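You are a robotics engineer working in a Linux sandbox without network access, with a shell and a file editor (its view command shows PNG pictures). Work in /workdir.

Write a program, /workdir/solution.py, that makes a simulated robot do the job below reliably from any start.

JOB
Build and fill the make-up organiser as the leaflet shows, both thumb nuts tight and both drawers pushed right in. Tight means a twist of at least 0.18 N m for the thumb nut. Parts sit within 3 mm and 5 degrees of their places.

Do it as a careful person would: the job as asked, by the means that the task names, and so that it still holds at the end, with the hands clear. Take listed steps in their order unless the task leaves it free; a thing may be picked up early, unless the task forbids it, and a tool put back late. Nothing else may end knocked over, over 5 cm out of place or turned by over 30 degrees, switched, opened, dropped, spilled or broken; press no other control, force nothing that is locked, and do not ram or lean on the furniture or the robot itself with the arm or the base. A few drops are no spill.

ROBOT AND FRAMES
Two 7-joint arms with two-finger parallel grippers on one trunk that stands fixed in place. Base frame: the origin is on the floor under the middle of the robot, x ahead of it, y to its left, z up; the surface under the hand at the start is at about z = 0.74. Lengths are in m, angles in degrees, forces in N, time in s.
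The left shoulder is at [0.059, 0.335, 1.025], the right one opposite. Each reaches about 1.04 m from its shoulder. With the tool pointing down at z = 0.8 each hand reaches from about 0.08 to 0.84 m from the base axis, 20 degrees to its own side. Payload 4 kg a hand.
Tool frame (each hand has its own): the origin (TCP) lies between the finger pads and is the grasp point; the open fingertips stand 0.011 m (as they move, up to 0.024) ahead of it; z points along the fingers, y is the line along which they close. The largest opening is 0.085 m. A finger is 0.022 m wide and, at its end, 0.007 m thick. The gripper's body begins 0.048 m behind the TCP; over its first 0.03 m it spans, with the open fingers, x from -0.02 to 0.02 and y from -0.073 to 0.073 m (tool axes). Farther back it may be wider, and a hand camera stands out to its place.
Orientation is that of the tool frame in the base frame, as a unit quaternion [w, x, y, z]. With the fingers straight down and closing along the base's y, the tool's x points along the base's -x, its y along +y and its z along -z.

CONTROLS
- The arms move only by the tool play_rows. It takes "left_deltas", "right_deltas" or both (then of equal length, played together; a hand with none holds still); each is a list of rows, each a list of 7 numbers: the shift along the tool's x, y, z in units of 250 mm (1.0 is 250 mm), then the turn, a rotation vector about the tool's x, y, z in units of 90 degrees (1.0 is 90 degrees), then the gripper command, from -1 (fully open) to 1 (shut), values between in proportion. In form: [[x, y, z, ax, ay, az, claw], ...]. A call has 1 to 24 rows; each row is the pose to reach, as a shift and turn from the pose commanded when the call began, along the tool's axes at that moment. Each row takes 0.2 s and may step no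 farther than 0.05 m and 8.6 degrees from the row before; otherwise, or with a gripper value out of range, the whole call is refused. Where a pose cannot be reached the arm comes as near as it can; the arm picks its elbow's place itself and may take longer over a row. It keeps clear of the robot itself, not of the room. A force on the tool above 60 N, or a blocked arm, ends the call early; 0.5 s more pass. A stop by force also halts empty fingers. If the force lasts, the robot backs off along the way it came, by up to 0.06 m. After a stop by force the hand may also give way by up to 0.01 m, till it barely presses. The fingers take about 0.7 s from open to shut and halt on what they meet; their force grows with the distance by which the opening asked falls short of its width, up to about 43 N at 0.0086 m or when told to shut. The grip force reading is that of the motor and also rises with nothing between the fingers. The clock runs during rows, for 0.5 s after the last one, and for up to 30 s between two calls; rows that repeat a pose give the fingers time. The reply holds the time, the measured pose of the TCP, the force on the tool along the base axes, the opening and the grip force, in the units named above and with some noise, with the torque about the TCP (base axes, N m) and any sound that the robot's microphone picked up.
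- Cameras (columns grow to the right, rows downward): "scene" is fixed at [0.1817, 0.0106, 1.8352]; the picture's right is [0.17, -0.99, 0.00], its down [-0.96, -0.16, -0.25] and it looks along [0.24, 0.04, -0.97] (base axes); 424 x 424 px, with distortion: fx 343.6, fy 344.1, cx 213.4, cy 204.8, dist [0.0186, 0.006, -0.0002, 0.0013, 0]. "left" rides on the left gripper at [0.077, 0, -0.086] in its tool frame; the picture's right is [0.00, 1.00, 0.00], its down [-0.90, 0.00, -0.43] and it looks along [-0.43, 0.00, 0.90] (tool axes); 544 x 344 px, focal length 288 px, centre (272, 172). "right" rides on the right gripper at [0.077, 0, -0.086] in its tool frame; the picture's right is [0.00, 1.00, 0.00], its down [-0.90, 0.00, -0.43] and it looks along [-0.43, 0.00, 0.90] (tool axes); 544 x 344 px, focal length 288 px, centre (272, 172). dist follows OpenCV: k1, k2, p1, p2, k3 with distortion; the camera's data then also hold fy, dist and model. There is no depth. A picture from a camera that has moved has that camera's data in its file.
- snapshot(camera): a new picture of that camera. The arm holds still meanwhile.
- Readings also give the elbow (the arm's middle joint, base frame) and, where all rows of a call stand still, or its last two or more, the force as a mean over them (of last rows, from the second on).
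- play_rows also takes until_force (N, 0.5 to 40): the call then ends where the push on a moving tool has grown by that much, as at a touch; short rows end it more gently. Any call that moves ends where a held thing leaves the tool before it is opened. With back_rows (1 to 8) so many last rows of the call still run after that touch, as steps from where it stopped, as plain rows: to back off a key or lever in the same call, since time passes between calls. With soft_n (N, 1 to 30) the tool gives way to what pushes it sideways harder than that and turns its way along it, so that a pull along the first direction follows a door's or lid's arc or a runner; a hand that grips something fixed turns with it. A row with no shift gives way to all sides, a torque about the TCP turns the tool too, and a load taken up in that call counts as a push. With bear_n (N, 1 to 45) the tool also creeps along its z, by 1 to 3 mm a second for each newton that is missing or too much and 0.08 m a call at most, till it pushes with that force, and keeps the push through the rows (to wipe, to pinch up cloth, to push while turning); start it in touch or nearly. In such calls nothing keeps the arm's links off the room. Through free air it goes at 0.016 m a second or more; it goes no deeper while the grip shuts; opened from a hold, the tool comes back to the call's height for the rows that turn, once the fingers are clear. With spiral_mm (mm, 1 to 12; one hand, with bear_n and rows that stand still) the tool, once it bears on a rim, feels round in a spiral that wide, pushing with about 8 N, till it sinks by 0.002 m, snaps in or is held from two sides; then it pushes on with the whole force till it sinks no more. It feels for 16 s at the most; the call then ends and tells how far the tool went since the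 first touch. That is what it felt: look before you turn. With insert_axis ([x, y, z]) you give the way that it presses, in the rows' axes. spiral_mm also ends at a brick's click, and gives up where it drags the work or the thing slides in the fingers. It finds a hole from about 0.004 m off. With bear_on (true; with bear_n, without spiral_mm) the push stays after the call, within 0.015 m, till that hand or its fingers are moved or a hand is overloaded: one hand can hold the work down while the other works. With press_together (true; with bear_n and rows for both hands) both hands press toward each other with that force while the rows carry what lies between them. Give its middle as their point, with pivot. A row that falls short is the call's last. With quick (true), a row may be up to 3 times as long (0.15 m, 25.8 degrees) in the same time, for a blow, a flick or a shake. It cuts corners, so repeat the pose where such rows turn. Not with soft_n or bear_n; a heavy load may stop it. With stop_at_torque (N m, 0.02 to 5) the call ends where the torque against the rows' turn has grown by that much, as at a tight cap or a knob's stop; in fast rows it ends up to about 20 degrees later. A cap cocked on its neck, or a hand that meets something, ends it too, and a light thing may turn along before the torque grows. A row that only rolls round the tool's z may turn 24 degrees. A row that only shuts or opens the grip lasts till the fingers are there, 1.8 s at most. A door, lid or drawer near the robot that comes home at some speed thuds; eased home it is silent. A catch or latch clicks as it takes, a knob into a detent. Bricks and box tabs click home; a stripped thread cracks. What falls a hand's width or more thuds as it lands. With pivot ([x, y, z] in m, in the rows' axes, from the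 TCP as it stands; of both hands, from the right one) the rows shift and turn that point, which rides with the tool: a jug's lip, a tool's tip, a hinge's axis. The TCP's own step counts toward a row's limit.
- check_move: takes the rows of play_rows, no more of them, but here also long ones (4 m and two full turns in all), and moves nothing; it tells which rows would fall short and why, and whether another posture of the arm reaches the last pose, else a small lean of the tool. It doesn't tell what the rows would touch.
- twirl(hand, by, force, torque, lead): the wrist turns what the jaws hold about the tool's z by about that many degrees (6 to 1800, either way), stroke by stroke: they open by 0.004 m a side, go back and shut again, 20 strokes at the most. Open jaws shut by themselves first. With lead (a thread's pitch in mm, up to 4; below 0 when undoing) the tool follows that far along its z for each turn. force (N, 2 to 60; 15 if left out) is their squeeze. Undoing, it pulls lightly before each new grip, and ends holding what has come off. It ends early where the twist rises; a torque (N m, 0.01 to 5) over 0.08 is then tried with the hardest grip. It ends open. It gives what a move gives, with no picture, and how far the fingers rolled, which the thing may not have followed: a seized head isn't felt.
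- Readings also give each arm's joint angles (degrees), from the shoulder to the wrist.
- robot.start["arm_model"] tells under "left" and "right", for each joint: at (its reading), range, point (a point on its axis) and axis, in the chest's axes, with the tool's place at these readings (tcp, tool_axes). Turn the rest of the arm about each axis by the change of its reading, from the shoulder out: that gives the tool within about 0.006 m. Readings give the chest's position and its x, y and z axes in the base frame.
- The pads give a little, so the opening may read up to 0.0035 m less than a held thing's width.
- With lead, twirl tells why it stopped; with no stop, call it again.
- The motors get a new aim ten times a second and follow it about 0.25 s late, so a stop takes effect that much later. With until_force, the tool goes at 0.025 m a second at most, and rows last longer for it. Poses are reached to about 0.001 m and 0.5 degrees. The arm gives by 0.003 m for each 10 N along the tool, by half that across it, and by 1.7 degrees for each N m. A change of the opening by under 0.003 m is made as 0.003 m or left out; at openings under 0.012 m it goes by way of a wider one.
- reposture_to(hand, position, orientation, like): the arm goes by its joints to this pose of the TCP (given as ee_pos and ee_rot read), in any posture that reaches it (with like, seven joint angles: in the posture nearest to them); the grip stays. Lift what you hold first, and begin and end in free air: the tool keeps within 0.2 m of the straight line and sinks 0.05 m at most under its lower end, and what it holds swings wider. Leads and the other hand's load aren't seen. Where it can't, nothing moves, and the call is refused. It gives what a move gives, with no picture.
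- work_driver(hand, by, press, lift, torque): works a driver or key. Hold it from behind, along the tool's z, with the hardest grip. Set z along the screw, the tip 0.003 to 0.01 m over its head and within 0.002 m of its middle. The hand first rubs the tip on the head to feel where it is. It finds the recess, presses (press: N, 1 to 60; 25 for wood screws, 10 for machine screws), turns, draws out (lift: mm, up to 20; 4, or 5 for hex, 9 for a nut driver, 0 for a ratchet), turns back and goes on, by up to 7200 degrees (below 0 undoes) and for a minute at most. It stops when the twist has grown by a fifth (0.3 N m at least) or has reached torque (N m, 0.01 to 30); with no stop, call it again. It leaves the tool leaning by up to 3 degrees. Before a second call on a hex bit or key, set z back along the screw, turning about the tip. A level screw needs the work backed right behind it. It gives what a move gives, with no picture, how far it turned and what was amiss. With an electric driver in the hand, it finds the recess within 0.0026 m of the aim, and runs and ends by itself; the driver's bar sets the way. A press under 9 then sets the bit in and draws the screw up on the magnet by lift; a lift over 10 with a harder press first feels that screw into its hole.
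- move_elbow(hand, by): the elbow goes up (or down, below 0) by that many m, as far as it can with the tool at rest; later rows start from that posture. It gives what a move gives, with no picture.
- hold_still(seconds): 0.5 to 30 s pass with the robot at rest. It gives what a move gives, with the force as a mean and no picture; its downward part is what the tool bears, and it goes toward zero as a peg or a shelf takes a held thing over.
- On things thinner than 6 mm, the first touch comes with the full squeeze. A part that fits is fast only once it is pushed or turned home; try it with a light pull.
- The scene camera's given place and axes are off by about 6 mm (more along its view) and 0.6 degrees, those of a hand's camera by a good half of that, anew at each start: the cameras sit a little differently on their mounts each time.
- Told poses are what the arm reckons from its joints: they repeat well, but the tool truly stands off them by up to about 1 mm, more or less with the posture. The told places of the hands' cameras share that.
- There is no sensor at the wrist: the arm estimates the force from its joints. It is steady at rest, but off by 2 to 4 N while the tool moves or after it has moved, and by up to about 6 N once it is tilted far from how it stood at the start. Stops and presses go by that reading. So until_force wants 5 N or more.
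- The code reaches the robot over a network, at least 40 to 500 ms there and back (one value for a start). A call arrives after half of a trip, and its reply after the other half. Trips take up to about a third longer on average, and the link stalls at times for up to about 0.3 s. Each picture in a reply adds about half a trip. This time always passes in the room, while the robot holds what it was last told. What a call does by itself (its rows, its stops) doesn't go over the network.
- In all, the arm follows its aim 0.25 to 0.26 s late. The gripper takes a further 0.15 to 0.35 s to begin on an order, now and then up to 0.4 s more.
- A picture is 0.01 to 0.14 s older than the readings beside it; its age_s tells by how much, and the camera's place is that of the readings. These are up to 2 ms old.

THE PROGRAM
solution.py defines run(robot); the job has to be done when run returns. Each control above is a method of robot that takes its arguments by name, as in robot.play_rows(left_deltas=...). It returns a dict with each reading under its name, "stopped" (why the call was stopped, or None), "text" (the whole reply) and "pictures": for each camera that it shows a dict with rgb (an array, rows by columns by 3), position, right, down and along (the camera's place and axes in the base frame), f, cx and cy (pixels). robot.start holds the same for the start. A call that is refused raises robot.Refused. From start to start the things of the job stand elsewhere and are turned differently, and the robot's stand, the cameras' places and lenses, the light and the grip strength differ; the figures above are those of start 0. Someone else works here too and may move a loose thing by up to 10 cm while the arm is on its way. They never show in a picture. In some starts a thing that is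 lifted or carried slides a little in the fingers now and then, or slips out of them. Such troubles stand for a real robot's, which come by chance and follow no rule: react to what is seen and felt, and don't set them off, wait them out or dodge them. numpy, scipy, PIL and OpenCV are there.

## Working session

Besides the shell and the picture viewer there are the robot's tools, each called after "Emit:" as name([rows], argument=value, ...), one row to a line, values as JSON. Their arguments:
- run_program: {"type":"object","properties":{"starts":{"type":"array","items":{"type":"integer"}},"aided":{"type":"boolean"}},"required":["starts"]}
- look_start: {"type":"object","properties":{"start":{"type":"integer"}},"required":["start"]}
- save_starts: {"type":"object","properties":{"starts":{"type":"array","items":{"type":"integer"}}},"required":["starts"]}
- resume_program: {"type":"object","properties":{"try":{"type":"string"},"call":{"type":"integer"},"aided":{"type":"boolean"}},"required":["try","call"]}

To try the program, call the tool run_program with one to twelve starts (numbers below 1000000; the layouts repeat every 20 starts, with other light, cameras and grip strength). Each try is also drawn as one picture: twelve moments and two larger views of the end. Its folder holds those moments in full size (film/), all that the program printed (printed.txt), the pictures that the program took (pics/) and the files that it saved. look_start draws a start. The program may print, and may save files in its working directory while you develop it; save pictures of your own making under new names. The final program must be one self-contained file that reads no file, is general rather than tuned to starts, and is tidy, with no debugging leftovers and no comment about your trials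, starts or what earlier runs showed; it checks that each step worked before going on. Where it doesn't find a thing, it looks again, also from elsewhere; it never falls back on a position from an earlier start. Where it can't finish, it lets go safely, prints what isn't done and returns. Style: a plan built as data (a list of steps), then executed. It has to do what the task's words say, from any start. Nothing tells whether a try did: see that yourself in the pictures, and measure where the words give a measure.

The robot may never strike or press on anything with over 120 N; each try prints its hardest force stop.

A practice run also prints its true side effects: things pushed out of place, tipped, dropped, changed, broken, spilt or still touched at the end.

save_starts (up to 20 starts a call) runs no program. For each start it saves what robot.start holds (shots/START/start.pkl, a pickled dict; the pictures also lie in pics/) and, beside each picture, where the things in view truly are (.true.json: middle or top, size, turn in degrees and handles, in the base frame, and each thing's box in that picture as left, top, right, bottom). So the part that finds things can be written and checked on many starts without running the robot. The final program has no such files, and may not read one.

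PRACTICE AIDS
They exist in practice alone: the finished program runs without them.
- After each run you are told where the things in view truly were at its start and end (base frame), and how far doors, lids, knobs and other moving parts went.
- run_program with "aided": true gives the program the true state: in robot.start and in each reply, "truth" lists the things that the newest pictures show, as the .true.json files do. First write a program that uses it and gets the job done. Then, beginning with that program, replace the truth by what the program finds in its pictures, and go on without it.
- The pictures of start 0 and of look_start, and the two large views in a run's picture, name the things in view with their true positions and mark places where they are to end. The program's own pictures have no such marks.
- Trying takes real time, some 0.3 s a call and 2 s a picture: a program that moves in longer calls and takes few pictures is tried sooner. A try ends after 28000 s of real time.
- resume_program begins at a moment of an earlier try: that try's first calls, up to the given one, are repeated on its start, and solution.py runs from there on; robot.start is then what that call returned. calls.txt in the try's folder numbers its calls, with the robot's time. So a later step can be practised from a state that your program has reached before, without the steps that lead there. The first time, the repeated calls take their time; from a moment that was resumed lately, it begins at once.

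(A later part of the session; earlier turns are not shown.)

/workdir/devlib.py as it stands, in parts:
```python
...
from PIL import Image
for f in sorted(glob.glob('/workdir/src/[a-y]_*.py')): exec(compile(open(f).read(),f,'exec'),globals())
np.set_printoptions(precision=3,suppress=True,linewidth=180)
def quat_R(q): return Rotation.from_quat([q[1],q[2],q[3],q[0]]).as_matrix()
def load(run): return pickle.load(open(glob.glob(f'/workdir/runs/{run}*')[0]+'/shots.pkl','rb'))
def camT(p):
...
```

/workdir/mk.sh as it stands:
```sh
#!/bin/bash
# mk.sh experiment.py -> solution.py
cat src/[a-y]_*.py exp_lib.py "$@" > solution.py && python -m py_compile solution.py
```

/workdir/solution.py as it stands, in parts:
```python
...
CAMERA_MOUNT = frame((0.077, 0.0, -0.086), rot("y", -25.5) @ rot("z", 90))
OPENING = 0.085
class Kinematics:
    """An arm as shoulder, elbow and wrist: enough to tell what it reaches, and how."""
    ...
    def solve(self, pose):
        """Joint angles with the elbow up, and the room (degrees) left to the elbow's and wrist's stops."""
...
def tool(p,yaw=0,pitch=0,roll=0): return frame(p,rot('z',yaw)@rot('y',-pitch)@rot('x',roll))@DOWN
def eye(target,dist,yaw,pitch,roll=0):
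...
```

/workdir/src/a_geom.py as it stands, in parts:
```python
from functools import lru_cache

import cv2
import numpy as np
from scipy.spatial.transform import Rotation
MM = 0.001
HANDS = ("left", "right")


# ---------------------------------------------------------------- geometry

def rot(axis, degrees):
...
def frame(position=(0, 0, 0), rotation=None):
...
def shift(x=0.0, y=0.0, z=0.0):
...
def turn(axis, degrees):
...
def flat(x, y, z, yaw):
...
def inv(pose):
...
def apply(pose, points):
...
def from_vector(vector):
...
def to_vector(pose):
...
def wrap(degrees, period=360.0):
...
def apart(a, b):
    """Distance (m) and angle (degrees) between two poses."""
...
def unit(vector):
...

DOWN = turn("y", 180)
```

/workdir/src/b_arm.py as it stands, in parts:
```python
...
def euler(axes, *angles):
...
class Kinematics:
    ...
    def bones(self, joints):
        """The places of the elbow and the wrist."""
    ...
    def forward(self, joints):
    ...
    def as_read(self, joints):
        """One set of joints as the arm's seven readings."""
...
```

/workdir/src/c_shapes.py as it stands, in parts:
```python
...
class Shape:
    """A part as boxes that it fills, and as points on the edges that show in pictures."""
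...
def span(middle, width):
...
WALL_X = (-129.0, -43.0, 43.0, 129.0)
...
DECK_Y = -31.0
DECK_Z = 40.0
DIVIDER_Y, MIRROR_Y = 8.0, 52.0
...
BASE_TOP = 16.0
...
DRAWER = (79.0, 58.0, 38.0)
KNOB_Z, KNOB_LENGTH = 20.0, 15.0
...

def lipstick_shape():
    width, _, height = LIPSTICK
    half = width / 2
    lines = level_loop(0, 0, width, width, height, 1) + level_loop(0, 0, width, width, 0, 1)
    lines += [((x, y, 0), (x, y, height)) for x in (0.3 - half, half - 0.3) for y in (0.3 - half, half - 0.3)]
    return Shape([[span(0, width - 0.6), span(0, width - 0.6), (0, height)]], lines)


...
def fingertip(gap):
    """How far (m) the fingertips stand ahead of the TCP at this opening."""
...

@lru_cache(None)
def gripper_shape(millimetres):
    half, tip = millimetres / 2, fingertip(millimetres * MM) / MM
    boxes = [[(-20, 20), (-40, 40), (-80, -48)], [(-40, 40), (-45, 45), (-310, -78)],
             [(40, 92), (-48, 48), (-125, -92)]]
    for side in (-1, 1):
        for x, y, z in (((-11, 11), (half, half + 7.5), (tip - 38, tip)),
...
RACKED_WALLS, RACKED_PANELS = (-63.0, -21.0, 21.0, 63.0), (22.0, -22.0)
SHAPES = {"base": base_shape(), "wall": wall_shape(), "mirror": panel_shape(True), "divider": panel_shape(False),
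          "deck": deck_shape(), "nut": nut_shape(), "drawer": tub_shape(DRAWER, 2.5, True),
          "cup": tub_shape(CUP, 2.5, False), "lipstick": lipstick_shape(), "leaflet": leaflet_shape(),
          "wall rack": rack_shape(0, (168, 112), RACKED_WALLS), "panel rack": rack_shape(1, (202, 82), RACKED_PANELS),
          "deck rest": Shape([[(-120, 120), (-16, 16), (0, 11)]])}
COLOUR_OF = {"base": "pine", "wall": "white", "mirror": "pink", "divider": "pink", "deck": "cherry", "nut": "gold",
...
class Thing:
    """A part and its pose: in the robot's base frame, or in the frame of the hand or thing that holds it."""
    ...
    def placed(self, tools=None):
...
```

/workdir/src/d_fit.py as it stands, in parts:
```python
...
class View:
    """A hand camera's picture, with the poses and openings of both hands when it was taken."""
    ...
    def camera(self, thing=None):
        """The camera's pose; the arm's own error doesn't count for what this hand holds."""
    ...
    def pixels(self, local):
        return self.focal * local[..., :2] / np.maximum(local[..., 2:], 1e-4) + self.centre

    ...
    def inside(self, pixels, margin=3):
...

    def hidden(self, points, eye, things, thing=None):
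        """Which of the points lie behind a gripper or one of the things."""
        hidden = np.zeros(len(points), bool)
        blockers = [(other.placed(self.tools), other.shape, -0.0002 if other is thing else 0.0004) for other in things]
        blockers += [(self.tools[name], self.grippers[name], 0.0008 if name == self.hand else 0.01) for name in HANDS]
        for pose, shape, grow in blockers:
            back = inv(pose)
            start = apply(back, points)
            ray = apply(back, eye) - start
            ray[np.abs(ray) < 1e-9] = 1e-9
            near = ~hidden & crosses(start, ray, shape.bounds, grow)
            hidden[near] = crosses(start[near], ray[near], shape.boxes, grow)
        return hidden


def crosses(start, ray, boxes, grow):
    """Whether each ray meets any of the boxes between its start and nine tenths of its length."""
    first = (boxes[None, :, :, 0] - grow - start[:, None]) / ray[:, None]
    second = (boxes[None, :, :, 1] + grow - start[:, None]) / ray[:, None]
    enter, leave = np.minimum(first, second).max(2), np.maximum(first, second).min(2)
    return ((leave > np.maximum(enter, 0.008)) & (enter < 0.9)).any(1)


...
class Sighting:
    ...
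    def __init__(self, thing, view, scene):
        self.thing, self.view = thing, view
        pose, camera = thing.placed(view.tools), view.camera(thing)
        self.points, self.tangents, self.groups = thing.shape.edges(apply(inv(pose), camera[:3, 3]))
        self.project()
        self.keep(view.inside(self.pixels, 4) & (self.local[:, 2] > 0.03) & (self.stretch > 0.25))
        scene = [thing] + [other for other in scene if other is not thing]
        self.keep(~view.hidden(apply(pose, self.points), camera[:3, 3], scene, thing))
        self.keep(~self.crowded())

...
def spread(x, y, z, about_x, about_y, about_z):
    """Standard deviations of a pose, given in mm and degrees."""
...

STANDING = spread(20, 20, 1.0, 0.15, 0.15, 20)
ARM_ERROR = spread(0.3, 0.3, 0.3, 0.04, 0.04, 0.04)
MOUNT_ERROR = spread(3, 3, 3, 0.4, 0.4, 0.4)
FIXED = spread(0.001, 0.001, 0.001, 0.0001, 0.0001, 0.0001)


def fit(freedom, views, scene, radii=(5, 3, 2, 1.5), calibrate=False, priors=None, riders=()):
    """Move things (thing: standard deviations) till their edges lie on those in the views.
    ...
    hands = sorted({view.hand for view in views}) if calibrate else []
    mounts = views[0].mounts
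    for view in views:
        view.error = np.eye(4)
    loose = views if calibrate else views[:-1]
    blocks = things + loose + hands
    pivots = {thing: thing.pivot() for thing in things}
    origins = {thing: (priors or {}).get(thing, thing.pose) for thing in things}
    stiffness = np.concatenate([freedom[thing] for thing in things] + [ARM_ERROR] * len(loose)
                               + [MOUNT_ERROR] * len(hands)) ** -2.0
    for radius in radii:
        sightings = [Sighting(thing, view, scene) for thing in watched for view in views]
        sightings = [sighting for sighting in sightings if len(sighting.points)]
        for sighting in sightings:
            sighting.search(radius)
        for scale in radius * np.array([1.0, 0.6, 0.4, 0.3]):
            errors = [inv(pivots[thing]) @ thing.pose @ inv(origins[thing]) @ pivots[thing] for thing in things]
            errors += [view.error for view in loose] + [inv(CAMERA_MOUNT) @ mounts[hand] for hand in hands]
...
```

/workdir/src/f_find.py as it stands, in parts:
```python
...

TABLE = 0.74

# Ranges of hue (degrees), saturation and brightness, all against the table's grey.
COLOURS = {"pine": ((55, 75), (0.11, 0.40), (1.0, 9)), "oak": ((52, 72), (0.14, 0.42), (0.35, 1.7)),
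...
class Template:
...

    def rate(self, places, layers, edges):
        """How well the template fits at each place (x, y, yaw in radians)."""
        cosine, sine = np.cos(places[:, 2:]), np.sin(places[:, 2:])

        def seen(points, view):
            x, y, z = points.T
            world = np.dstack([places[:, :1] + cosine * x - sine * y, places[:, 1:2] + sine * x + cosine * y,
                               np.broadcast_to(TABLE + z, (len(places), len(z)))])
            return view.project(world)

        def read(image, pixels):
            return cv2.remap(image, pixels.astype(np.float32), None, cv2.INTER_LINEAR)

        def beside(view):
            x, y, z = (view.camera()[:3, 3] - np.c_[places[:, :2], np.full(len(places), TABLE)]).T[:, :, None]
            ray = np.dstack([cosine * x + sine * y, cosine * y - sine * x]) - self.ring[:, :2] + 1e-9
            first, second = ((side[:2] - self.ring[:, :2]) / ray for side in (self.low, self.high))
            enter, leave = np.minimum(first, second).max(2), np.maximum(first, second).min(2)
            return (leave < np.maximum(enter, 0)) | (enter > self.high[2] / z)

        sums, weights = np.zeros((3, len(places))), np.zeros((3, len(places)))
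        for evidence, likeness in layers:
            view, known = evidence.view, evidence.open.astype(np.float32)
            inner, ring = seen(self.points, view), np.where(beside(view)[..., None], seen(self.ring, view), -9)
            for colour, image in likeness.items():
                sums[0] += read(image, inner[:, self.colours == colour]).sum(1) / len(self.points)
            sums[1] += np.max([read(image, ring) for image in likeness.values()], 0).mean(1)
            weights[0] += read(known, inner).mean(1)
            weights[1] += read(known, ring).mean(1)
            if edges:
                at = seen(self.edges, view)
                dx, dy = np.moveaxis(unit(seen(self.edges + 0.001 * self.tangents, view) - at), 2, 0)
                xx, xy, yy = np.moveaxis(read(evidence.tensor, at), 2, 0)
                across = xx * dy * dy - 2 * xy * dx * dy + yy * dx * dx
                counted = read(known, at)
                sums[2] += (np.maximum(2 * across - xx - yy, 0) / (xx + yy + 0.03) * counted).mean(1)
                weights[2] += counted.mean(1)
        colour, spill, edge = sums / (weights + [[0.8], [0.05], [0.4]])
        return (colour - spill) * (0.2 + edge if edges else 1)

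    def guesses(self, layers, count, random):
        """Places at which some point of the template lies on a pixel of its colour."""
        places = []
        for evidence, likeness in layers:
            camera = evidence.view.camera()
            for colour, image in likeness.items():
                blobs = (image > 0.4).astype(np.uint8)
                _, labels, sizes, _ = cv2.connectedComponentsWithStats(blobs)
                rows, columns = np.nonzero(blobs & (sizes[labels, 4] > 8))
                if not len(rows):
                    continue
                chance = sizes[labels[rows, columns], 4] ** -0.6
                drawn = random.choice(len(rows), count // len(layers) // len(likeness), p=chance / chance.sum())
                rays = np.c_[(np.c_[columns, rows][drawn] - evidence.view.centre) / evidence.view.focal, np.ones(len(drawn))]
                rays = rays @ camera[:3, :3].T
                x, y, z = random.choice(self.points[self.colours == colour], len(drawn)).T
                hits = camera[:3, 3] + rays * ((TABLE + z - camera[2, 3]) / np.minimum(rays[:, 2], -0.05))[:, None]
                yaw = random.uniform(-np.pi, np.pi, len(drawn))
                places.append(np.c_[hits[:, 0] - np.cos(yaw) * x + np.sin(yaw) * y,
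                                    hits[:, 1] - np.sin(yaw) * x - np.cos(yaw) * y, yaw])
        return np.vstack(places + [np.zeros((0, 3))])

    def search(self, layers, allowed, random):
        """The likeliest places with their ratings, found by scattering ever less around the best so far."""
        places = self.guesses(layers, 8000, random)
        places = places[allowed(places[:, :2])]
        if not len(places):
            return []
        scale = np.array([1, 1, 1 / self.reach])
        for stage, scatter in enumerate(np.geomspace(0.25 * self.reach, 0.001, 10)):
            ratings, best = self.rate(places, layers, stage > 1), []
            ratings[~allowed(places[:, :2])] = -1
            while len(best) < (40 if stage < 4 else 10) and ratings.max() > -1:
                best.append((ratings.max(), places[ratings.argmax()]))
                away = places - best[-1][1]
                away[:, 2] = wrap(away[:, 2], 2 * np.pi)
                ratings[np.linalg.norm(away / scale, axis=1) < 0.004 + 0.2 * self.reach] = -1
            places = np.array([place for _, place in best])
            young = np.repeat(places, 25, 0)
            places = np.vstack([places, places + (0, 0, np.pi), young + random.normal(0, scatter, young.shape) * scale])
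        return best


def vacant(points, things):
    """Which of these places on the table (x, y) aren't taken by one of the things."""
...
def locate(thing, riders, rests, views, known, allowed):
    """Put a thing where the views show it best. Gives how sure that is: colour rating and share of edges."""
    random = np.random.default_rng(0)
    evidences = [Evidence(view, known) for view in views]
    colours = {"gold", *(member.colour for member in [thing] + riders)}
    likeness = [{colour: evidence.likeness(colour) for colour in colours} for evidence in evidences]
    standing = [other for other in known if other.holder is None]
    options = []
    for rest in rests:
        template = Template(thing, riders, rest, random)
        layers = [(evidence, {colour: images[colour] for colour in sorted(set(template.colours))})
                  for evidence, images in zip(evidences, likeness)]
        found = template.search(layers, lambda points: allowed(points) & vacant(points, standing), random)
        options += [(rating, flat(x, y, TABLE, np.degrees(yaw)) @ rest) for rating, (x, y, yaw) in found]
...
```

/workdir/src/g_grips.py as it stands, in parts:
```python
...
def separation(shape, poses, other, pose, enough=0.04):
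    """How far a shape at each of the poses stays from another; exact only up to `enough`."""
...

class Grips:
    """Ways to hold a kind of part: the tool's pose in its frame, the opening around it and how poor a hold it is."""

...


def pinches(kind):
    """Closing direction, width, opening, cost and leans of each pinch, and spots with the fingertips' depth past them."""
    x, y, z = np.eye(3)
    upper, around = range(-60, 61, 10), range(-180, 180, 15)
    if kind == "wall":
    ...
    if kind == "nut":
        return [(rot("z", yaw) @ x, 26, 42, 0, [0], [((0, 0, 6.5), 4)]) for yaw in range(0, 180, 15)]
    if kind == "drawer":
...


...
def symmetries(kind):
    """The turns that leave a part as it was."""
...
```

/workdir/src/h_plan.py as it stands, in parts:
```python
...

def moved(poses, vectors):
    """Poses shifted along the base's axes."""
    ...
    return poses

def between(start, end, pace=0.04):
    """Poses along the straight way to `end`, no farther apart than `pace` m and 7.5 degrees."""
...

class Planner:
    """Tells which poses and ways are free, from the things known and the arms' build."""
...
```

```bash
cd /workdir && cat > src/e_rig.py <<'EOF'


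# ---------------------------------------------------------------- moving the robot

class Trouble(Exception):
    """A step didn't go as it should."""


class Rig:
    """The robot's newest readings, its arms and the calibration of the hand cameras."""

    def __init__(self, robot):
        self.robot = robot
        self.readings = robot.start
        self.mounts = {hand: CAMERA_MOUNT.copy() for hand in HANDS}
        self.arms = {hand: Arm(self, hand) for hand in HANDS}

    def call(self, control, **arguments):
        try:
            self.readings = getattr(self.robot, control)(**arguments)
        except self.robot.Refused as refusal:
            raise Trouble(f"{control} was refused: {refusal}")
        called(self, control, arguments)  #dbg
        return self.readings

    def tools(self):
        return {hand: arm.pose() for hand, arm in self.arms.items()}

    def gaps(self):
        return {hand: arm.gap() for hand, arm in self.arms.items()}

    def look(self, *hands):
        """Pictures of these hands' cameras, once the arms are at rest."""
        self.call("hold_still", seconds=0.5)
        pictures = {hand: self.robot.snapshot(camera=hand)["pictures"][hand] for hand in hands}
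        tools = self.tools()
        for hand, picture in pictures.items():
            axes = Rotation.from_matrix(np.array([picture["right"], picture["down"], picture["along"]]).T)
            tools[hand] = frame(picture["position"], axes.as_matrix()) @ inv(CAMERA_MOUNT)
            self.arms[hand].note_pictured(tools[hand])
        views = [View(pictures[hand], hand, tools, self.gaps(), self.mounts) for hand in hands]
        pictured(views)  #dbg
        return views


class Arm:
    """One arm. Poses are those of the TCP, in the frame in which its camera's places are told."""

    def __init__(self, rig, hand):
        self.rig, self.hand = rig, hand
        self.offset = np.zeros(3)
        self.aim = self.told()
        self.claw = -1.0

    def reading(self, name):
        return self.rig.readings[f"{self.hand}_{name}"]

    def told(self):
        w, x, y, z = self.reading("ee_rot")
        return frame(self.reading("ee_pos"), Rotation.from_quat([x, y, z, w]).as_matrix())

    def pose(self):
        return shift(*self.offset) @ self.told()

    def aimed(self):
        return shift(*self.offset) @ self.aim

    def gap(self):
        return self.reading("finger_gap")

    def note_pictured(self, tool):
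        self.offset = tool[:3, 3] - self.told()[:3, 3]

    def play(self, poses, free=True, **options):
        """Play poses as rows. Gives why the call was stopped, if it was."""
        poses = [shift(*-self.offset) @ pose for pose in poses]
        while poses:
            count = min(len(poses), 20)
            steps = [to_vector(inv(self.aim) @ pose) for pose in poses[:count]]
            rows = [[float(value) for value in (*step[:3] / 0.25, *step[3:] / (np.pi / 2), self.claw)] for step in steps]
            stopped = self.rig.call("play_rows", **{self.hand + "_deltas": rows}, **options)["stopped"]
            self.aim, poses = poses[count - 1], poses[count:]
            distance, angle = apart(self.aim, self.told())
            short = free and (distance > 0.004 or angle > 2)
            if stopped or short:
                self.aim = self.told()
                return stopped or "it fell short"
        return None

    def line(self, target, pace=0.04, **options):
        return self.play(between(self.aimed(), target, pace), **options)

    def follow(self, poses):
        """Play poses through free air."""
        stopped = self.play(poses)
        if stopped:
            raise Trouble(f"the {self.hand} arm didn't get where it should: {stopped}")

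    def go(self, target, pace=0.04):
        self.follow(between(self.aimed(), target, pace))

    def feel(self, target, force=5, pace=0.003):
        """Go straight to a pose, or till the push has grown by `force`. Tells whether something was met."""
        return self.line(target, pace, free=False, until_force=force) is not None

    def swing(self, target, joints):
        """Go to a pose by the joints, ending in the posture nearest to `joints`."""
        told = shift(*-self.offset) @ target
        x, y, z, w = Rotation.from_matrix(told[:3, :3]).as_quat()
        stopped = self.rig.call("reposture_to", hand=self.hand, position=told[:3, 3].tolist(),
                                orientation=[float(w), float(x), float(y), float(z)], like=joints)["stopped"]
        self.aim = told if apart(told, self.told())[0] < 0.003 else self.told()
        if stopped:
            raise Trouble(f"the {self.hand} arm didn't get where it should: {stopped}")

    def jaws(self, gap):
        claw = float(np.clip(1 - 2 * gap / OPENING, -1, 1))
        if claw != self.claw:
            self.claw = claw
            self.play([self.aimed()], free=False)
EOF
python - <<'EOF'
s=open('src/f_find.py').read()
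old=s[s.index("    def rate(self, places"):s.index("    def guesses(self")]
new='''    def rate(self, places, layers, edges):
        """How well the template fits at each place (x, y, yaw in radians)."""
        poses = np.tile(np.eye(4), (len(places), 1, 1))
        poses[:, :3, :3] = Rotation.from_euler("z", places[:, 2]).as_matrix()
        poses[:, :3, 3] = np.c_[places[:, :2], np.full(len(places), TABLE)]
        sums, weights = np.zeros((3, len(places))), np.zeros((3, len(places)))
        for evidence, likeness in layers:
            view, known = evidence.view, evidence.open.astype(np.float32)
            relative = (inv(view.camera()) @ poses)[:, :3].astype(np.float32)
            origins = relative[:, :, 3]
            near = view.inside(view.pixels(origins), -view.focal * self.reach / np.maximum(origins[:, 2:], 0.05))
            if not near.any():
                continue
            relative = relative[near]

            def seen(points):
                local = relative @ np.c_[points, np.ones(len(points))].T.astype(np.float32)
                return view.pixels(local.transpose(0, 2, 1)).astype(np.float32)

            def read(image, pixels):
                return cv2.remap(image, pixels, None, cv2.INTER_LINEAR)

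            inner, ring = seen(self.points), seen(self.ring)
            ring[self.shadowed(-np.einsum("nij,ni->nj", relative[:, :, :3], relative[:, :, 3]))] = -9
            for colour, image in likeness.items():
                sums[0, near] += read(image, inner[:, self.colours == colour]).sum(1) / len(self.points)
            sums[1, near] += np.max([read(image, ring) for image in likeness.values()], 0).mean(1)
            weights[0, near] += read(known, inner).mean(1)
            weights[1, near] += read(known, ring).mean(1)
            if edges:
                at = seen(self.edges)
                dx, dy = np.moveaxis(unit(seen(self.edges + 0.001 * self.tangents) - at), 2, 0)
                xx, xy, yy = np.moveaxis(read(evidence.tensor, at), 2, 0)
                across = xx * dy * dy - 2 * xy * dx * dy + yy * dx * dx
                counted = read(known, at)
                sums[2, near] += (np.maximum(2 * across - xx - yy, 0) / (xx + yy + 0.03) * counted).mean(1)
                weights[2, near] += counted.mean(1)
        colour, spill, edge = sums / (weights + [[0.8], [0.05], [0.4]])
        return (colour - spill) * (0.2 + edge if edges else 1)

    def shadowed(self, eyes):
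        """Which of the ring's points the thing itself may hide from each eye."""
        ray = eyes[:, None, :2] - self.ring[:, :2] + 1e-9
        first, second = ((side[:2] - self.ring[:, :2]) / ray for side in (self.low, self.high))
        enter, leave = np.minimum(first, second).max(2), np.maximum(first, second).min(2)
        return (leave > np.maximum(enter, 0)) & (enter < self.high[2] / eyes[:, 2:])

'''
s=s.replace(old,new)
s=s.replace("places = places[allowed(places[:, :2])]","places = places[allowed(places)]").replace("ratings[~allowed(places[:, :2])]","ratings[~allowed(places)]")
s=s.replace("lambda points: allowed(points) & vacant(points, standing)","lambda places: allowed(places) & vacant(places[:, :2], standing)")
open('src/f_find.py','w').write(s)
s=open('src/d_fit.py').read()
s=s.replace("return self.focal * local[..., :2] / np.maximum(local[..., 2:], 1e-4) + self.centre","return self.focal * local[..., :2] / np.maximum(local[..., 2:], 1e-4) + self.centre")
s=s.replace('''    stiffness = np.concatenate([freedom[thing] for thing in things] + [ARM_ERROR] * len(loose)
                               + [MOUNT_ERROR] * len(hands)) ** -2.0''','''    arm_errors = [ARM_ERROR * (1 if calibrate or view.hand == views[-1].hand else 4) for view in loose]
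    stiffness = np.concatenate([freedom[thing] for thing in things] + arm_errors + [MOUNT_ERROR] * len(hands)) ** -2.0''')
open('src/d_fit.py','w').write(s)
EOF
cat > exp_lib.py <<'EOF'


import pickle, time, zlib, base64, traceback
np.set_printoptions(suppress=True, linewidth=200, precision=2)
DEV = dict(calls=0, shots=[], job=None, log=[], t0=time.time(), states={})
def log(*a):
    line = ' '.join(str(x) for x in a); DEV['log'].append(line)
    with open('log.txt', 'a') as f: f.write('%d| %s\n' % (DEV['calls'], line))
def md(T):
    v = to_vector(T); return np.round(np.r_[v[:3] * 1000, np.degrees(v[3:])], 2)
def called(rig, control, arguments):
    DEV['calls'] += 1; r = rig.readings
    notes = [l for l in r['text'].split('\n') if l.strip() and not l.startswith(('left_', 'right_', 'chest', 'clock', 'left joints', 'right joints'))]
    h = arguments.get('hand') or ('left' if 'left_deltas' in arguments else 'right' if 'right_deltas' in arguments else None)
    with open('calls.log', 'a') as f:
        f.write('%d %.1f %s %s %s' % (DEV['calls'], r['clock'], control, h, {k: (len(v) if 'deltas' in k else v) for k, v in arguments.items() if k not in ('hand', 'position', 'orientation', 'like')}))
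        if h: f.write(' p%s F%s M%s g%s/%s q%s' % (np.round(np.array(r[h + '_ee_pos']) * 1000, 1).tolist(), r[h + '_ft_force'], r[h + '_wrist_torque'], r[h + '_finger_gap'], r[h + '_finger_force'], [round(q) for q in r[h + '_joint angles']]))
        f.write(' %s %s\n' % (r['stopped'] or '', notes or ''))
    if notes and not all('touch' in n or 'commanded pose lies' in n for n in notes): log('   note', control, h, r['stopped'], notes)
def frozen(things):
    return [(t.kind, t.colour, t.pose.copy(), things.index(t.holder) if isinstance(t.holder, Thing) else t.holder) for t in things]
def pictured(views):
    for v in views:
        DEV['calls'] += 1
        DEV['shots'].append(dict(rgb=v.rgb.astype(np.uint8), f=v.focal, cx=v.centre[0] + .5, cy=v.centre[1] + .5, hand=v.hand, tools=v.tools, gaps=v.gaps, call=DEV['calls'], mounts=dict(v.mounts), things=frozen(DEV['job'].things) if DEV['job'] else [], tag=''))
def checkpoint(job, tag):
    DEV['states'][DEV['calls']] = dict(tag=tag, things=frozen(job.things), mounts=dict(job.rig.mounts), arms={h: (a.offset, a.aim, a.claw) for h, a in job.rig.arms.items()}, model=DEV['model'], extra=job.memory())
    log('== checkpoint', tag, 'clock', job.rig.readings['clock'], 'real %.0f' % (time.time() - DEV['t0']))
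def save():
    pickle.dump(DEV['shots'], open('shots.pkl', 'wb')); pickle.dump(DEV['states'], open('states.pkl', 'wb'))
EOF
cat > src/i_view.py <<'EOF'
EOF
python - <<'EOF'
s=open('src/h_plan.py').read()
a=s.index("def moved("); b=s.index("class Planner")
helpers=s[a:b]; s=s[:a]+s[b:]
open('src/h_plan.py','w').write(s)
g=open('src/a_geom.py').read()
g=g.replace('DOWN = turn("y", 180)\n',helpers.rstrip()+'\n')
g=g.replace('HANDS = ("left", "right")\n','HANDS = ("left", "right")\nTABLE = 0.74\nUP = np.array([0.0, 0.0, 1.0])\n')
open('src/a_geom.py','w').write(g)
s=open('src/f_find.py').read(); s=s.replace("TABLE = 0.74\n\n",""); open('src/f_find.py','w').write(s)
EOF
rm src/i_view.py; tail -20 src/a_geom.py; python t13.py 0 7
```

```text
    return np.linalg.norm(step[:3]), np.degrees(np.linalg.norm(step[3:]))


def unit(vector):
    return vector / (np.linalg.norm(vector, axis=-1, keepdims=True) + 1e-12)


def moved(poses, vectors):
    """Poses shifted along the base's axes."""
    poses = np.array(poses)
    poses[..., :3, 3] += vectors
    return poses


def between(start, end, pace=0.04):
    """Poses along the straight way to `end`, no farther apart than `pace` m and 7.5 degrees."""
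    distance, angle = apart(start, end)
    count = max(1, int(np.ceil(max(distance / pace, angle / 7.5))))
    step = to_vector(inv(start) @ end)
    return np.array([start @ from_vector(step * row / count) for row in range(1, count + 1)])
0 ba 56/81 de 44/89 le 37/59 pa 38/85 wa 32/87 cu 59/95 cu 59/91 dr 63/74 dr 55/87 li 29/94 li 30/88 nu 57/98 nu 57/99!74/0 li 23/88 21s
7 ba 67/97 de 60/96 le 33/40 pa 39/93 wa 42/94 cu 56/86 cu 49/89 dr 70/82 dr 58/90 li 31/93 li 39/92 nu 64/100 nu 60/99!122/0 li 29/89 17s
```

```bash
cd /workdir && python - <<'EOF'
s=open('src/d_fit.py').read()
old=s[s.index("    def hidden(self, points"):s.index("def crosses(")]
new='''    def blockers(self, things, seen):
        """What may stand between the camera and the thing `seen`: shapes, their poses and how much to grow them."""
        return ([(thing.shape, thing.placed(self.tools), -0.0002 if thing is seen else 0.0004) for thing in things]
                + [(self.grippers[name], self.tools[name], 0.0008 if name == self.hand else 0.004) for name in HANDS])


def hidden(points, eye, blockers):
    """Which of the points lie behind one of the blockers."""
    behind = np.zeros(len(points), bool)
    for shape, pose, grow in blockers:
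        back = inv(pose)
        start = apply(back, points)
        ray = apply(back, eye) - start
        ray[np.abs(ray) < 1e-9] = 1e-9
        near = ~behind & crosses(start, ray, shape.bounds, grow)
        if near.any():
            behind[near] = crosses(start[near], ray[near], shape.boxes, grow)
    return behind


'''
s=s.replace(old,new)
s=s.replace("~view.hidden(apply(pose, self.points), camera[:3, 3], scene, thing)","~hidden(apply(pose, self.points), camera[:3, 3], view.blockers(scene, thing))")
s=s.replace("STANDING = spread(20, 20, 1.0, 0.15, 0.15, 20)","STANDING = spread(20, 20, 0.4, 0.1, 0.1, 20)")
s=s.replace("FIXED = spread(0.001, 0.001, 0.001, 0.0001, 0.0001, 0.0001)\n","")
open('src/d_fit.py','w').write(s)

s=open('src/g_grips.py').read()
old=s[s.index("class Grips:"):s.index("def pinches(")]
new='''class Grip(NamedTuple):
    """The tool's pose in a part's frame, the width held and the opening around it (mm), and how poor a hold it is."""
    pose: np.ndarray
    width: int
    opening: int
    cost: float


@lru_cache(None)
def grips_of(kind):
    found = []
    for closing, width, opening, cost, leans, spots in pinches(kind):
        down = unit(closing * closing[2] - UP) if abs(closing[2]) < 0.99 else np.array([0, 1.0, 0])
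        for lean in leans:
            along = Rotation.from_rotvec(np.radians(lean) * closing).apply(down)
            for side in (1, -1):
                axes = np.c_[np.cross(side * closing, along), side * closing, along]
                poses = np.array([frame(np.array(spot) * MM + along * (depth * MM - fingertip(width * MM)), axes)
                                  for spot, depth in spots])
                fitting = np.flatnonzero(separation(gripper_shape(opening), poses, SHAPES[kind], np.eye(4)) > 0.0012)
                found += [Grip(poses[index], width, opening, cost + 0.25 * index) for index in fitting[:2]]
    return found


@lru_cache(None)
def pushes_of(kind):
    """Poses in which the shut fingers touch a drawer's knob from the front."""
    found = []
    for roll, pitch, spin in product(range(-40, 41, 20), range(-20, 61, 10), (90, -90)):
        axes = rot("y", roll) @ rot("x", pitch) @ rot("z", spin) @ rot("y", 180)
        tip = np.array([0, -DRAWER[1] / 2 - KNOB_LENGTH, KNOB_Z]) * MM
        start = frame(tip + axes[:, 2] * (7 * MM * np.cos(np.radians(1.5 * pitch)) - fingertip(0)), axes)
        poses = moved([start] * 150, np.outer(np.arange(150), (0, -0.2 * MM, 0)))
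        touching = np.flatnonzero(separation(gripper_shape(0), poses, SHAPES[kind], np.eye(4)) < 0)
        found.append(Grip(poses[touching[-1]], 0, 0, abs(roll) / 40 + abs(pitch) / 20))
    return found


'''
s=s.replace(old,new)
s=s.replace('''@lru_cache(None)
def grips_of(kind):
    return Grips(kind)


''','')
s=s.replace("[((0, 0, 6.5), 4)]","[((0, 0, 6.5), 3.5)]").replace("upper, around = range(-60, 61, 10), range(-180, 180, 15)","upper = range(-60, 61, 10)")
open('src/g_grips.py','w').write(s)
s=open('src/a_geom.py').read()
s=s.replace("from functools import lru_cache\n","from functools import lru_cache\nfrom itertools import product\nfrom typing import NamedTuple\n")
open('src/a_geom.py','w').write(s)
EOF
cat > src/h_plan.py <<'EOF'


# ---------------------------------------------------------------- planning moves

ROOMY = 0.025
BACK = 0.05
LIFT = np.array([0 * UP, 0.03 * UP])
TRUNK = Shape([[(-300, 150), (-450, 450), (0, 1150)]])
TABLE_TOP = Shape([[(0, 1500), (-1500, 1500), (0, TABLE / MM)]])
STANDERS = ("nut", "drawer", "cup", "lipstick")


class Berth(NamedTuple):
    """A pose for a part, and the shifts that lead from there out into free air."""
    pose: np.ndarray
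    way: np.ndarray


class Meeting(NamedTuple):
    """A pose in the air at which the other hand takes a part over, and its grip."""
    pose: np.ndarray
    grip: Grip


@lru_cache(None)
def limb_shape(length):
    return Shape([[span(0, 100), span(0, 100), (-length / MM - 30, 50)]])


def other_hand(hand):
    return HANDS[1 - HANDS.index(hand)]


def cheapest(costs, count):
    """The indices of the least finite costs."""
    order = np.argsort(costs, axis=None, kind="stable")[:count]
    return [np.unravel_index(index, costs.shape) for index in order if np.isfinite(costs.flat[index])]


class Planner:
    """Tells which poses and ways are free, from the things known and the arms' build."""

    def __init__(self, start, things):
        self.things = things
        self.arms = {hand: Kinematics(start, hand) for hand in HANDS}
        self.ignored = []
        self.area = None

    def obstacles(self, moving=None):
        return [(thing.shape, thing.placed()) for thing in self.things
                if thing.holder not in HANDS and thing is not moving and thing not in self.ignored]

    def clearance(self, shape, poses, obstacles):
        gaps = np.full(len(poses), 0.04)
        for other, pose in obstacles + [(TABLE_TOP, np.eye(4)), (TRUNK, np.eye(4))]:
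            gaps = np.minimum(gaps, separation(shape, poses, other, pose))
        return gaps

    def room(self, hand, tools):
        """The least room of the joints (degrees) at each of the poses, whatever the stack's shape."""
        arm = self.arms[hand]
        return arm.room(arm.solve(tools.reshape(-1, 4, 4))).reshape(tools.shape[:-2])

    def limbs(self, hand, tools):
        """The forearm's and the upper arm's shapes and poses."""
        arm = self.arms[hand]
        elbows, wrists = arm.bones(arm.solve(tools))
        limbs = []
        for start, end, length in ((elbows, wrists, arm.fore), (arm.shoulder, elbows, arm.upper)):
            along = unit(end - start)
            across = unit(np.cross(along, (0.01, 0.02, 1)))
            poses = np.tile(np.eye(4), (len(tools), 1, 1))
            poses[:, :3, :3], poses[:, :3, 3] = np.stack([across, np.cross(along, across), along], 2), end
            limbs.append((limb_shape(length), poses))
        return limbs

    def hand_clearance(self, hand, tools, opening, obstacles):
        """How far the gripper and the forearm stay from everything at each of these poses."""
        gaps = self.clearance(gripper_shape(opening), tools, obstacles)
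        forearm, poses = self.limbs(hand, tools)[0]
        for other, pose in obstacles:
            gaps = np.minimum(gaps, separation(forearm, poses, other, pose))
        return gaps

    def arm_clearance(self, hand, tools, load, other):
        """How far an arm and its load stay from the other arm, which is given as (tool pose, load)."""
        def bodies(name, poses, held):
            return (self.limbs(name, poses) + [(gripper_shape(60), poses)]
                    + ([(held.shape, poses @ held.pose)] if held else []))
        theirs = bodies(other_hand(hand), other[0][None], other[1])
        return np.min([separation(shape, poses, their, pose[0], 0.1)
                       for shape, poses in bodies(hand, tools, load) for their, pose in theirs], 0)

    def rate(self, hand, thing, grips, berth):
        """The cost of each grip on a part that comes to a berth or leaves it; inf where it can't be done."""
        tools = berth.pose @ np.array([grip.pose for grip in grips])
        shifts = np.vstack([berth.way[:1]] + [np.linspace(a, b, 3)[1:] for a, b in zip(berth.way, berth.way[1:])])
        carried = np.stack([moved(tools, step) for step in shifts], 1)
        emptied = np.stack([carried[:, 0] @ shift(z=-back) for back in (0, BACK / 2, BACK)], 1)
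        room = self.room(hand, np.concatenate([carried, emptied], 1)).min(1)
        gaps, obstacles = np.where((room > 0) & (tools[:, 2, 2] < -0.25), 0.04, -1), self.obstacles(thing)
        for stack, sizes in ((emptied, [grip.opening for grip in grips]), (carried, [grip.width for grip in grips])):
            for size in set(sizes):
                some = (gaps > 0.0012) & (np.array(sizes) == size)
                if some.any():
                    least = self.hand_clearance(hand, stack[some].reshape(-1, 4, 4), size, obstacles)
                    gaps[some] = np.minimum(gaps[some], least.reshape(some.sum(), -1).min(1))
        loose = [(other.shape, other.pose) for other in self.things
                 if other.holder is None and other is not thing and other.kind in STANDERS and other not in self.ignored]
        if min([separation(thing.shape, moved([berth.pose] * len(shifts), shifts), *pair).min() for pair in loose] + [1]) < 0:
            gaps[:] = -1
        costs = (np.array([grip.cost for grip in grips]) / 2 + 3 * (1 + tools[:, 2, 2])
                 + 1.5 * np.exp(-np.maximum(room, 0) / 10) + np.exp(-np.maximum(gaps, 0) / 0.004))
        return np.where(gaps > 0.0012, costs, np.inf)

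    def rate_seatings(self, hand, thing, grips, berth):
        """Costs by symmetry of the part (rows) and grip (columns)."""
        turned = [grip._replace(pose=symmetry @ grip.pose) for symmetry in symmetries(thing.kind) for grip in grips]
        return self.rate(hand, thing, turned, berth).reshape(-1, len(grips))

    def route(self, hand, start, spin, goal, opening, load=None, other=None, moving=None):
        """Rows that lead from one tool pose to another through free air, or None.

        The hand leaves and arrives along straight lines; between those its joints move evenly.
        """
        arm, obstacles = self.arms[hand], self.obstacles(moving)

        def clearance(tools):
            gaps = self.hand_clearance(hand, tools, opening, obstacles)
            if load:
                gaps = np.minimum(gaps, self.clearance(load.shape, tools @ load.pose, obstacles))
            if other:
                gaps = np.minimum(gaps, self.arm_clearance(hand, tools, load, other) * 0.5)
            return gaps

        def exits(pose):
            inward = unit((arm.shoulder - pose[:3, 3]) * (1, 1, 0))
            least = min(clearance(pose[None])[0] - 0.0005, 0.008)
            found = [(0.0, np.zeros((0, 4, 4)), pose)] if least >= 0.008 else []
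            back, slant = -pose[:3, 2], unit(UP + inward)
            for first, second in ((UP, UP), (back, UP), (UP, slant), (unit(2 * UP + inward),) * 2, (back, slant),
                                  (unit(UP + 2 * inward), slant), (back, back)):
                line = moved([pose] * 11, np.cumsum([0.02 * first] * 3 + [0.03 * second] * 8, 0))
                gaps, room = clearance(line), arm.room(arm.solve(line) * (1, 1, 1, 1, 1, 0))
                good = np.cumprod((gaps >= least) & (room > -3))
                found += [(0.03 * index + 0.001 * len(found), line[:index + 1], line[index])
                          for index in (1, 2, 4, 6, 8, 10) if good[index] and gaps[index] > 0.012]
            return found

        pairs = sorted(product(exits(start), exits(goal)), key=lambda pair: pair[0][0] + pair[1][0])
        best = (0.008, None)
        for (_, out, first), (_, back, last) in pairs[:6] + pairs[6::max(len(pairs) // 30, 1)] + pairs[-3:]:
            ends = arm.solve(np.array([first, last]))
            ends[0, 5] = spin + wrap(ends[0, 5] - spin)
            fine = arm.forward(np.linspace(*ends, 40))
            steps = np.maximum(np.linalg.norm(np.diff(fine[:, :3, 3], axis=0), axis=1) / 0.04,
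                               Rotation.from_matrix((inv(fine[:-1]) @ fine[1:])[:, :3, :3]).magnitude() / np.radians(7.2))
            travel = np.r_[0, np.cumsum(steps)]
            shares = np.interp(np.linspace(0, travel[-1], 2 * int(travel[-1]) + 3), travel, np.linspace(0, 1, 40))
            middle = arm.forward(ends[0] + shares[:, None] * (ends[1] - ends[0]))
            gaps = clearance(middle)
            away = np.linalg.norm(middle[:, None, :3, 3] - middle[[0, -1], :3, 3], axis=2)
            least = (gaps + np.maximum(ROOMY + 0.002 - gaps[[0, -1]] - 0.3 * away, 0).max(1)).min()
            if least > best[0] and gaps.min() > 0.006:
                best = (least, np.concatenate([out, middle[2::2], back[-2::-1], [goal]]))
            if best[0] >= ROOMY:
                break
        return best[1]

    def can_carry(self, hand, thing, grip, start, goal):
        """Whether a part can be carried from one pose to another in this grip."""
        start, goal = start @ grip.pose, goal @ grip.pose
        spin = self.arms[hand].solve(start[None])[0, 5]
        return self.route(hand, start, spin, goal, grip.width, Thing(thing.kind, inv(grip.pose)), moving=thing) is not None

    def twist(self, hand, starts, goals):
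        """A cost for how far the wrist has to spin between tool poses."""
        spins = [self.arms[hand].solve(poses.reshape(-1, 4, 4))[:, 5].reshape(poses.shape[:-2]) for poses in (starts, goals)]
        return np.abs(spins[1] - spins[0]) / 250

    def seating(self, hand, thing, grip, start, berth):
        """The berth, turned so that a part held in this grip can be brought there from `start`, or None."""
        goals = berth.pose @ np.array(symmetries(thing.kind))
        costs = self.rate_seatings(hand, thing, [grip], berth)[:, 0] + self.twist(hand, start @ grip.pose, goals @ grip.pose)
        for index, in cheapest(costs, 3):
            if self.can_carry(hand, thing, grip, start, moved(goals[index], berth.way[-1])):
                return Berth(goals[index], berth.way)
        return None

    def good_grips(self, hand, thing, berth, count):
        grips = grips_of(thing.kind)
        return [grips[index] for index, in cheapest(self.rate_seatings(hand, thing, grips, berth).min(0), count)]

    def spot(self, hand, thing, grip, start, takers, shunned=None):
        """A free berth on the table for a held part, from which one of the takers (hand, grip) can fetch it."""
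        grid = np.array(list(product(np.arange(0.2, 0.8, 0.025), np.arange(-0.6, 0.6, 0.025))))
        grid = grid[[cv2.pointPolygonTest(self.area, (x, y), True) > thing.shape.radius / 2 for x, y in grid]]
        if shunned is not None:
            grid = grid[np.linalg.norm(grid[:, None] - shunned[:, :2], axis=2).min(1) > 0.16]
        poses = np.array([flat(x, y, TABLE, yaw) for x, y in grid for yaw in range(0, 360, 30)]).reshape(-1, 4, 4)
        gaps = np.min([separation(thing.shape, poses, *pair) for pair in self.obstacles(thing)], 0)
        poses, gaps = poses[gaps > 0.012], np.minimum(gaps[gaps > 0.012], 0.04)
        if not len(poses) or not takers:
            return None
        rooms = np.array([self.room(name, poses @ other.pose) for name, other in takers])
        rooms = np.minimum(np.minimum(rooms, self.room(hand, poses @ grip.pose)), 25)
        costs = -rooms / 25 - gaps / 0.03 + np.linalg.norm(poses[:, :3, 3] - start[:3, 3], axis=1)
        costs = np.where(rooms > 3, costs + 0.05 * np.arange(len(takers))[:, None], np.inf)
        for index, in cheapest(costs.min(0), 60):
            berth, (name, other) = Berth(poses[index], LIFT), takers[costs[:, index].argmin()]
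            if (np.isfinite(self.rate(hand, thing, [grip], berth) + self.rate(name, thing, [other], berth))[0]
                    and self.can_carry(hand, thing, grip, start, moved(berth.pose, LIFT[-1]))):
                return berth
        return None

    def meeting(self, hand, thing, grip, start, offered):
        """A meeting at which the other hand takes a held part over in one of the offered grips, or None."""
        taker, obstacles = other_hand(hand), self.obstacles(thing)
        turns = np.concatenate([euler("zx", *np.array(list(product(range(0, 360, 15), (0, 90, -90)))).T),
                                Rotation.random(200, random_state=0).as_matrix()])
        poses = np.array([frame(place, rotation) for rotation in turns
                          for place in product((0.38, 0.48), (-0.1, 0, 0.1), (1.0, 1.08))]) @ shift(*-thing.shape.middle)
        poses = poses[np.min([self.room(hand, poses @ grip.pose @ shift(z=-back)) for back in (0, BACK)], 0) > 5]
        backs = np.array([shift(z=-back) for back in (0, BACK / 2, BACK)])
        apart_by = np.array([min(separation(gripper_shape(other.opening), other.pose @ backs, gripper_shape(grip.opening),
                                            grip.pose @ back).min() for back in backs) for other in offered])
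        costs = np.where(apart_by > 0.012, 0.02 * np.arange(len(offered)) - 50 * np.minimum(apart_by, 0.04), np.inf)
        for index, in cheapest(costs, 6) if len(poses) else []:
            given, taken = poses @ grip.pose, poses @ offered[index].pose
            rooms = np.minimum(self.room(hand, given), self.room(taker, taken[:, None] @ backs).min(1))
            costs = np.where(rooms > 5, given[:, 2, 2] + taken[:, 2, 2] - np.minimum(rooms, 25) / 25, np.inf)
            for which, in cheapest(costs, 60):
                limbs = [self.limbs(name, tools[which][None]) for name, tools in ((hand, given), (taker, taken))]
                if (min(separation(*first, second[0], second[1][0], 0.1)[0] for first, second in product(*limbs)) > 0.06
                        and self.hand_clearance(taker, taken[which] @ backs, offered[index].opening, obstacles).min() > 0.03
                        and self.clearance(thing.shape, poses[which][None], obstacles)[0] > 0.03
                        and self.can_carry(hand, thing, grip, start, poses[which])):
                    return Meeting(poses[which], offered[index])
        return None

    def detour(self, hand, thing, grip, start, offers):
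        """Where a held part goes so as to change its grip for one of the offers (hand: grips), or None."""
        if thing.kind in STANDERS:
            berth = self.spot(hand, thing, grip, start, [(name, other) for name in HANDS for other in offers[name][:12]])
            if berth:
                return berth
        return self.meeting(hand, thing, grip, start, offers[other_hand(hand)]) if offers[other_hand(hand)] else None

    def offers(self, thing, berth):
        return {hand: self.good_grips(hand, thing, berth, 80) for hand in HANDS}

    def fetching(self, things, berth, shunned=()):
        """Which of the things to pick up, with which hand and grip, for it to get to the berth; or None."""
        grips, goals = grips_of(things[0].kind), berth.pose @ np.array(symmetries(things[0].kind))
        held = np.array([grip.pose for grip in grips])
        takes = np.array([[self.rate(hand, thing, grips, Berth(thing.placed(), LIFT)) for hand in HANDS] for thing in things])
        puts = np.array([self.rate_seatings(hand, things[0], grips, berth) for hand in HANDS])
        twists = np.array([[self.twist(hand, thing.placed() @ held, goals[:, None] @ held) for hand in HANDS] for thing in things])
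        for which, side, index in cheapest((takes[:, :, None] + puts + twists).min(2), 12):
            thing, hand = things[which], HANDS[side]
            if self.seating(hand, thing, grips[index], moved(thing.placed(), LIFT[-1]), berth):
                return thing, hand, grips[index]
        offers = self.offers(things[0], berth)
        for side in HANDS:
            if things[0].kind not in STANDERS and not offers[other_hand(side)]:
                takes[:, HANDS.index(side)] = np.inf
        candidates = cheapest(takes, 200)
        for which, side, index in candidates[:4] + candidates[4::5] if any(offers.values()) else []:
            thing, hand = things[which], HANDS[side]
            if self.detour(hand, thing, grips[index], moved(thing.placed(), LIFT[-1]), offers):
                return thing, hand, grips[index]
        return None

    def viewpoints(self, hand, target, distances, tilts, others=()):
        """Free tool poses from which the camera has the target a little above its picture's middle."""
        distance, tilt, azimuth, roll = np.array(list(product(distances, tilts, range(0, 360, 30), range(0, 360, 45)))).T
        cameras = np.tile(np.eye(4), (len(roll), 1, 1))
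        cameras[:, :3, :3] = euler("ZYZ", azimuth, 180 - tilt, roll)
        cameras[:, :3, 3] = target - distance[:, None] * cameras[:, :3, 2]
        tools = cameras @ turn("x", -8) @ inv(CAMERA_MOUNT)
        tools = tools[(self.room(hand, tools) > 10) & (tools[:, 2, 2] < -0.1)]
        if len(tools):
            tools = tools[self.hand_clearance(hand, tools, 85, self.obstacles()) > 0.03]
        for other in others:
            if len(tools):
                tools = tools[self.arm_clearance(hand, tools, None, other) > 0.06]
        return tools
EOF
cat > src/j_job.py <<'EOF'


# ---------------------------------------------------------------- doing the job

SLID = spread(3, 3, 0.3, 0.05, 0.05, 2)
IN_HAND = spread(1.5, 0.4, 1.5, 0.8, 1.5, 0.6)
IN_PLACE = spread(1.5, 1.5, 3, 1.5, 1.5, 1.5)
RACKED = {"wall": spread(0.7, 1, 0.2, 0.1, 1, 0.3), "mirror": spread(1, 0.7, 0.2, 1, 0.1, 0.2),
          "divider": spread(1, 0.7, 0.2, 1, 0.1, 0.2)}
FRAME_PARTS = ("wall", "mirror", "divider", "deck")


class Step(NamedTuple):
    """A part, its seat on the base and the way from there into free air (mm), and how it is put there."""
    name: str
    kind: str
    seat: tuple
    way: tuple
    method: str
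    colour: str = None


def overhead(x, y):
    """The tool pose from which the camera looks straight down on a place of the table."""
    return frame((x, y, TABLE + 0.48), rot("z", -90) @ rot("x", 180)) @ inv(CAMERA_MOUNT)


class Job:
    """The robot at work: what it knows of the things, and the actions that the steps are made of."""

    def __init__(self, robot):
        self.rig = Rig(robot)
        self.arms = self.rig.arms
        self.things = []
        self.planner = Planner(robot.start, self.things)
        self.base = None
        self.grips = {}
        self.seated = {}

    def memory(self):  #dbg
        return dict(area=self.planner.area, grips={h: tuple(g) for h, g in self.grips.items()}, seated={k: self.things.index(t) for k, t in self.seated.items()})  #dbg

    def load(self, hand):
        return next((thing for thing in self.things if thing.holder == hand), None)

    def carried_by(self, holder, kinds=FRAME_PARTS):
        return [thing for thing in self.things if thing.holder is holder and thing.kind in kinds]

    # ------------------------------------------------------------ getting about

    def spin(self, hand):
        return self.planner.arms[hand].sign * self.arms[hand].reading("joint angles")[6]

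    def route(self, hand, goal, passing=None):
        arm, other = self.arms[hand], other_hand(hand)
        opening = round(max(arm.gap(), 0) / MM)
        return self.planner.route(hand, arm.aimed(), self.spin(hand), goal, opening, self.load(hand),
                                  (self.arms[other].pose(), self.load(other)))

    def travel(self, hand, goal):
        """Take a hand to a pose; the other one steps aside if it is in the way."""
        rows = self.route(hand, goal)
        if rows is None and not self.load(other_hand(hand)):
            self.park(other_hand(hand))
            rows = self.route(hand, goal)
        if rows is None:
            raise Trouble(f"there is no free way for the {hand} hand")
        self.arms[hand].follow(rows)
        self.raise_elbow(hand)

    def raise_elbow(self, hand):
        arm, model = self.arms[hand], self.planner.arms[hand]
        joints = model.solve(arm.told()[None])
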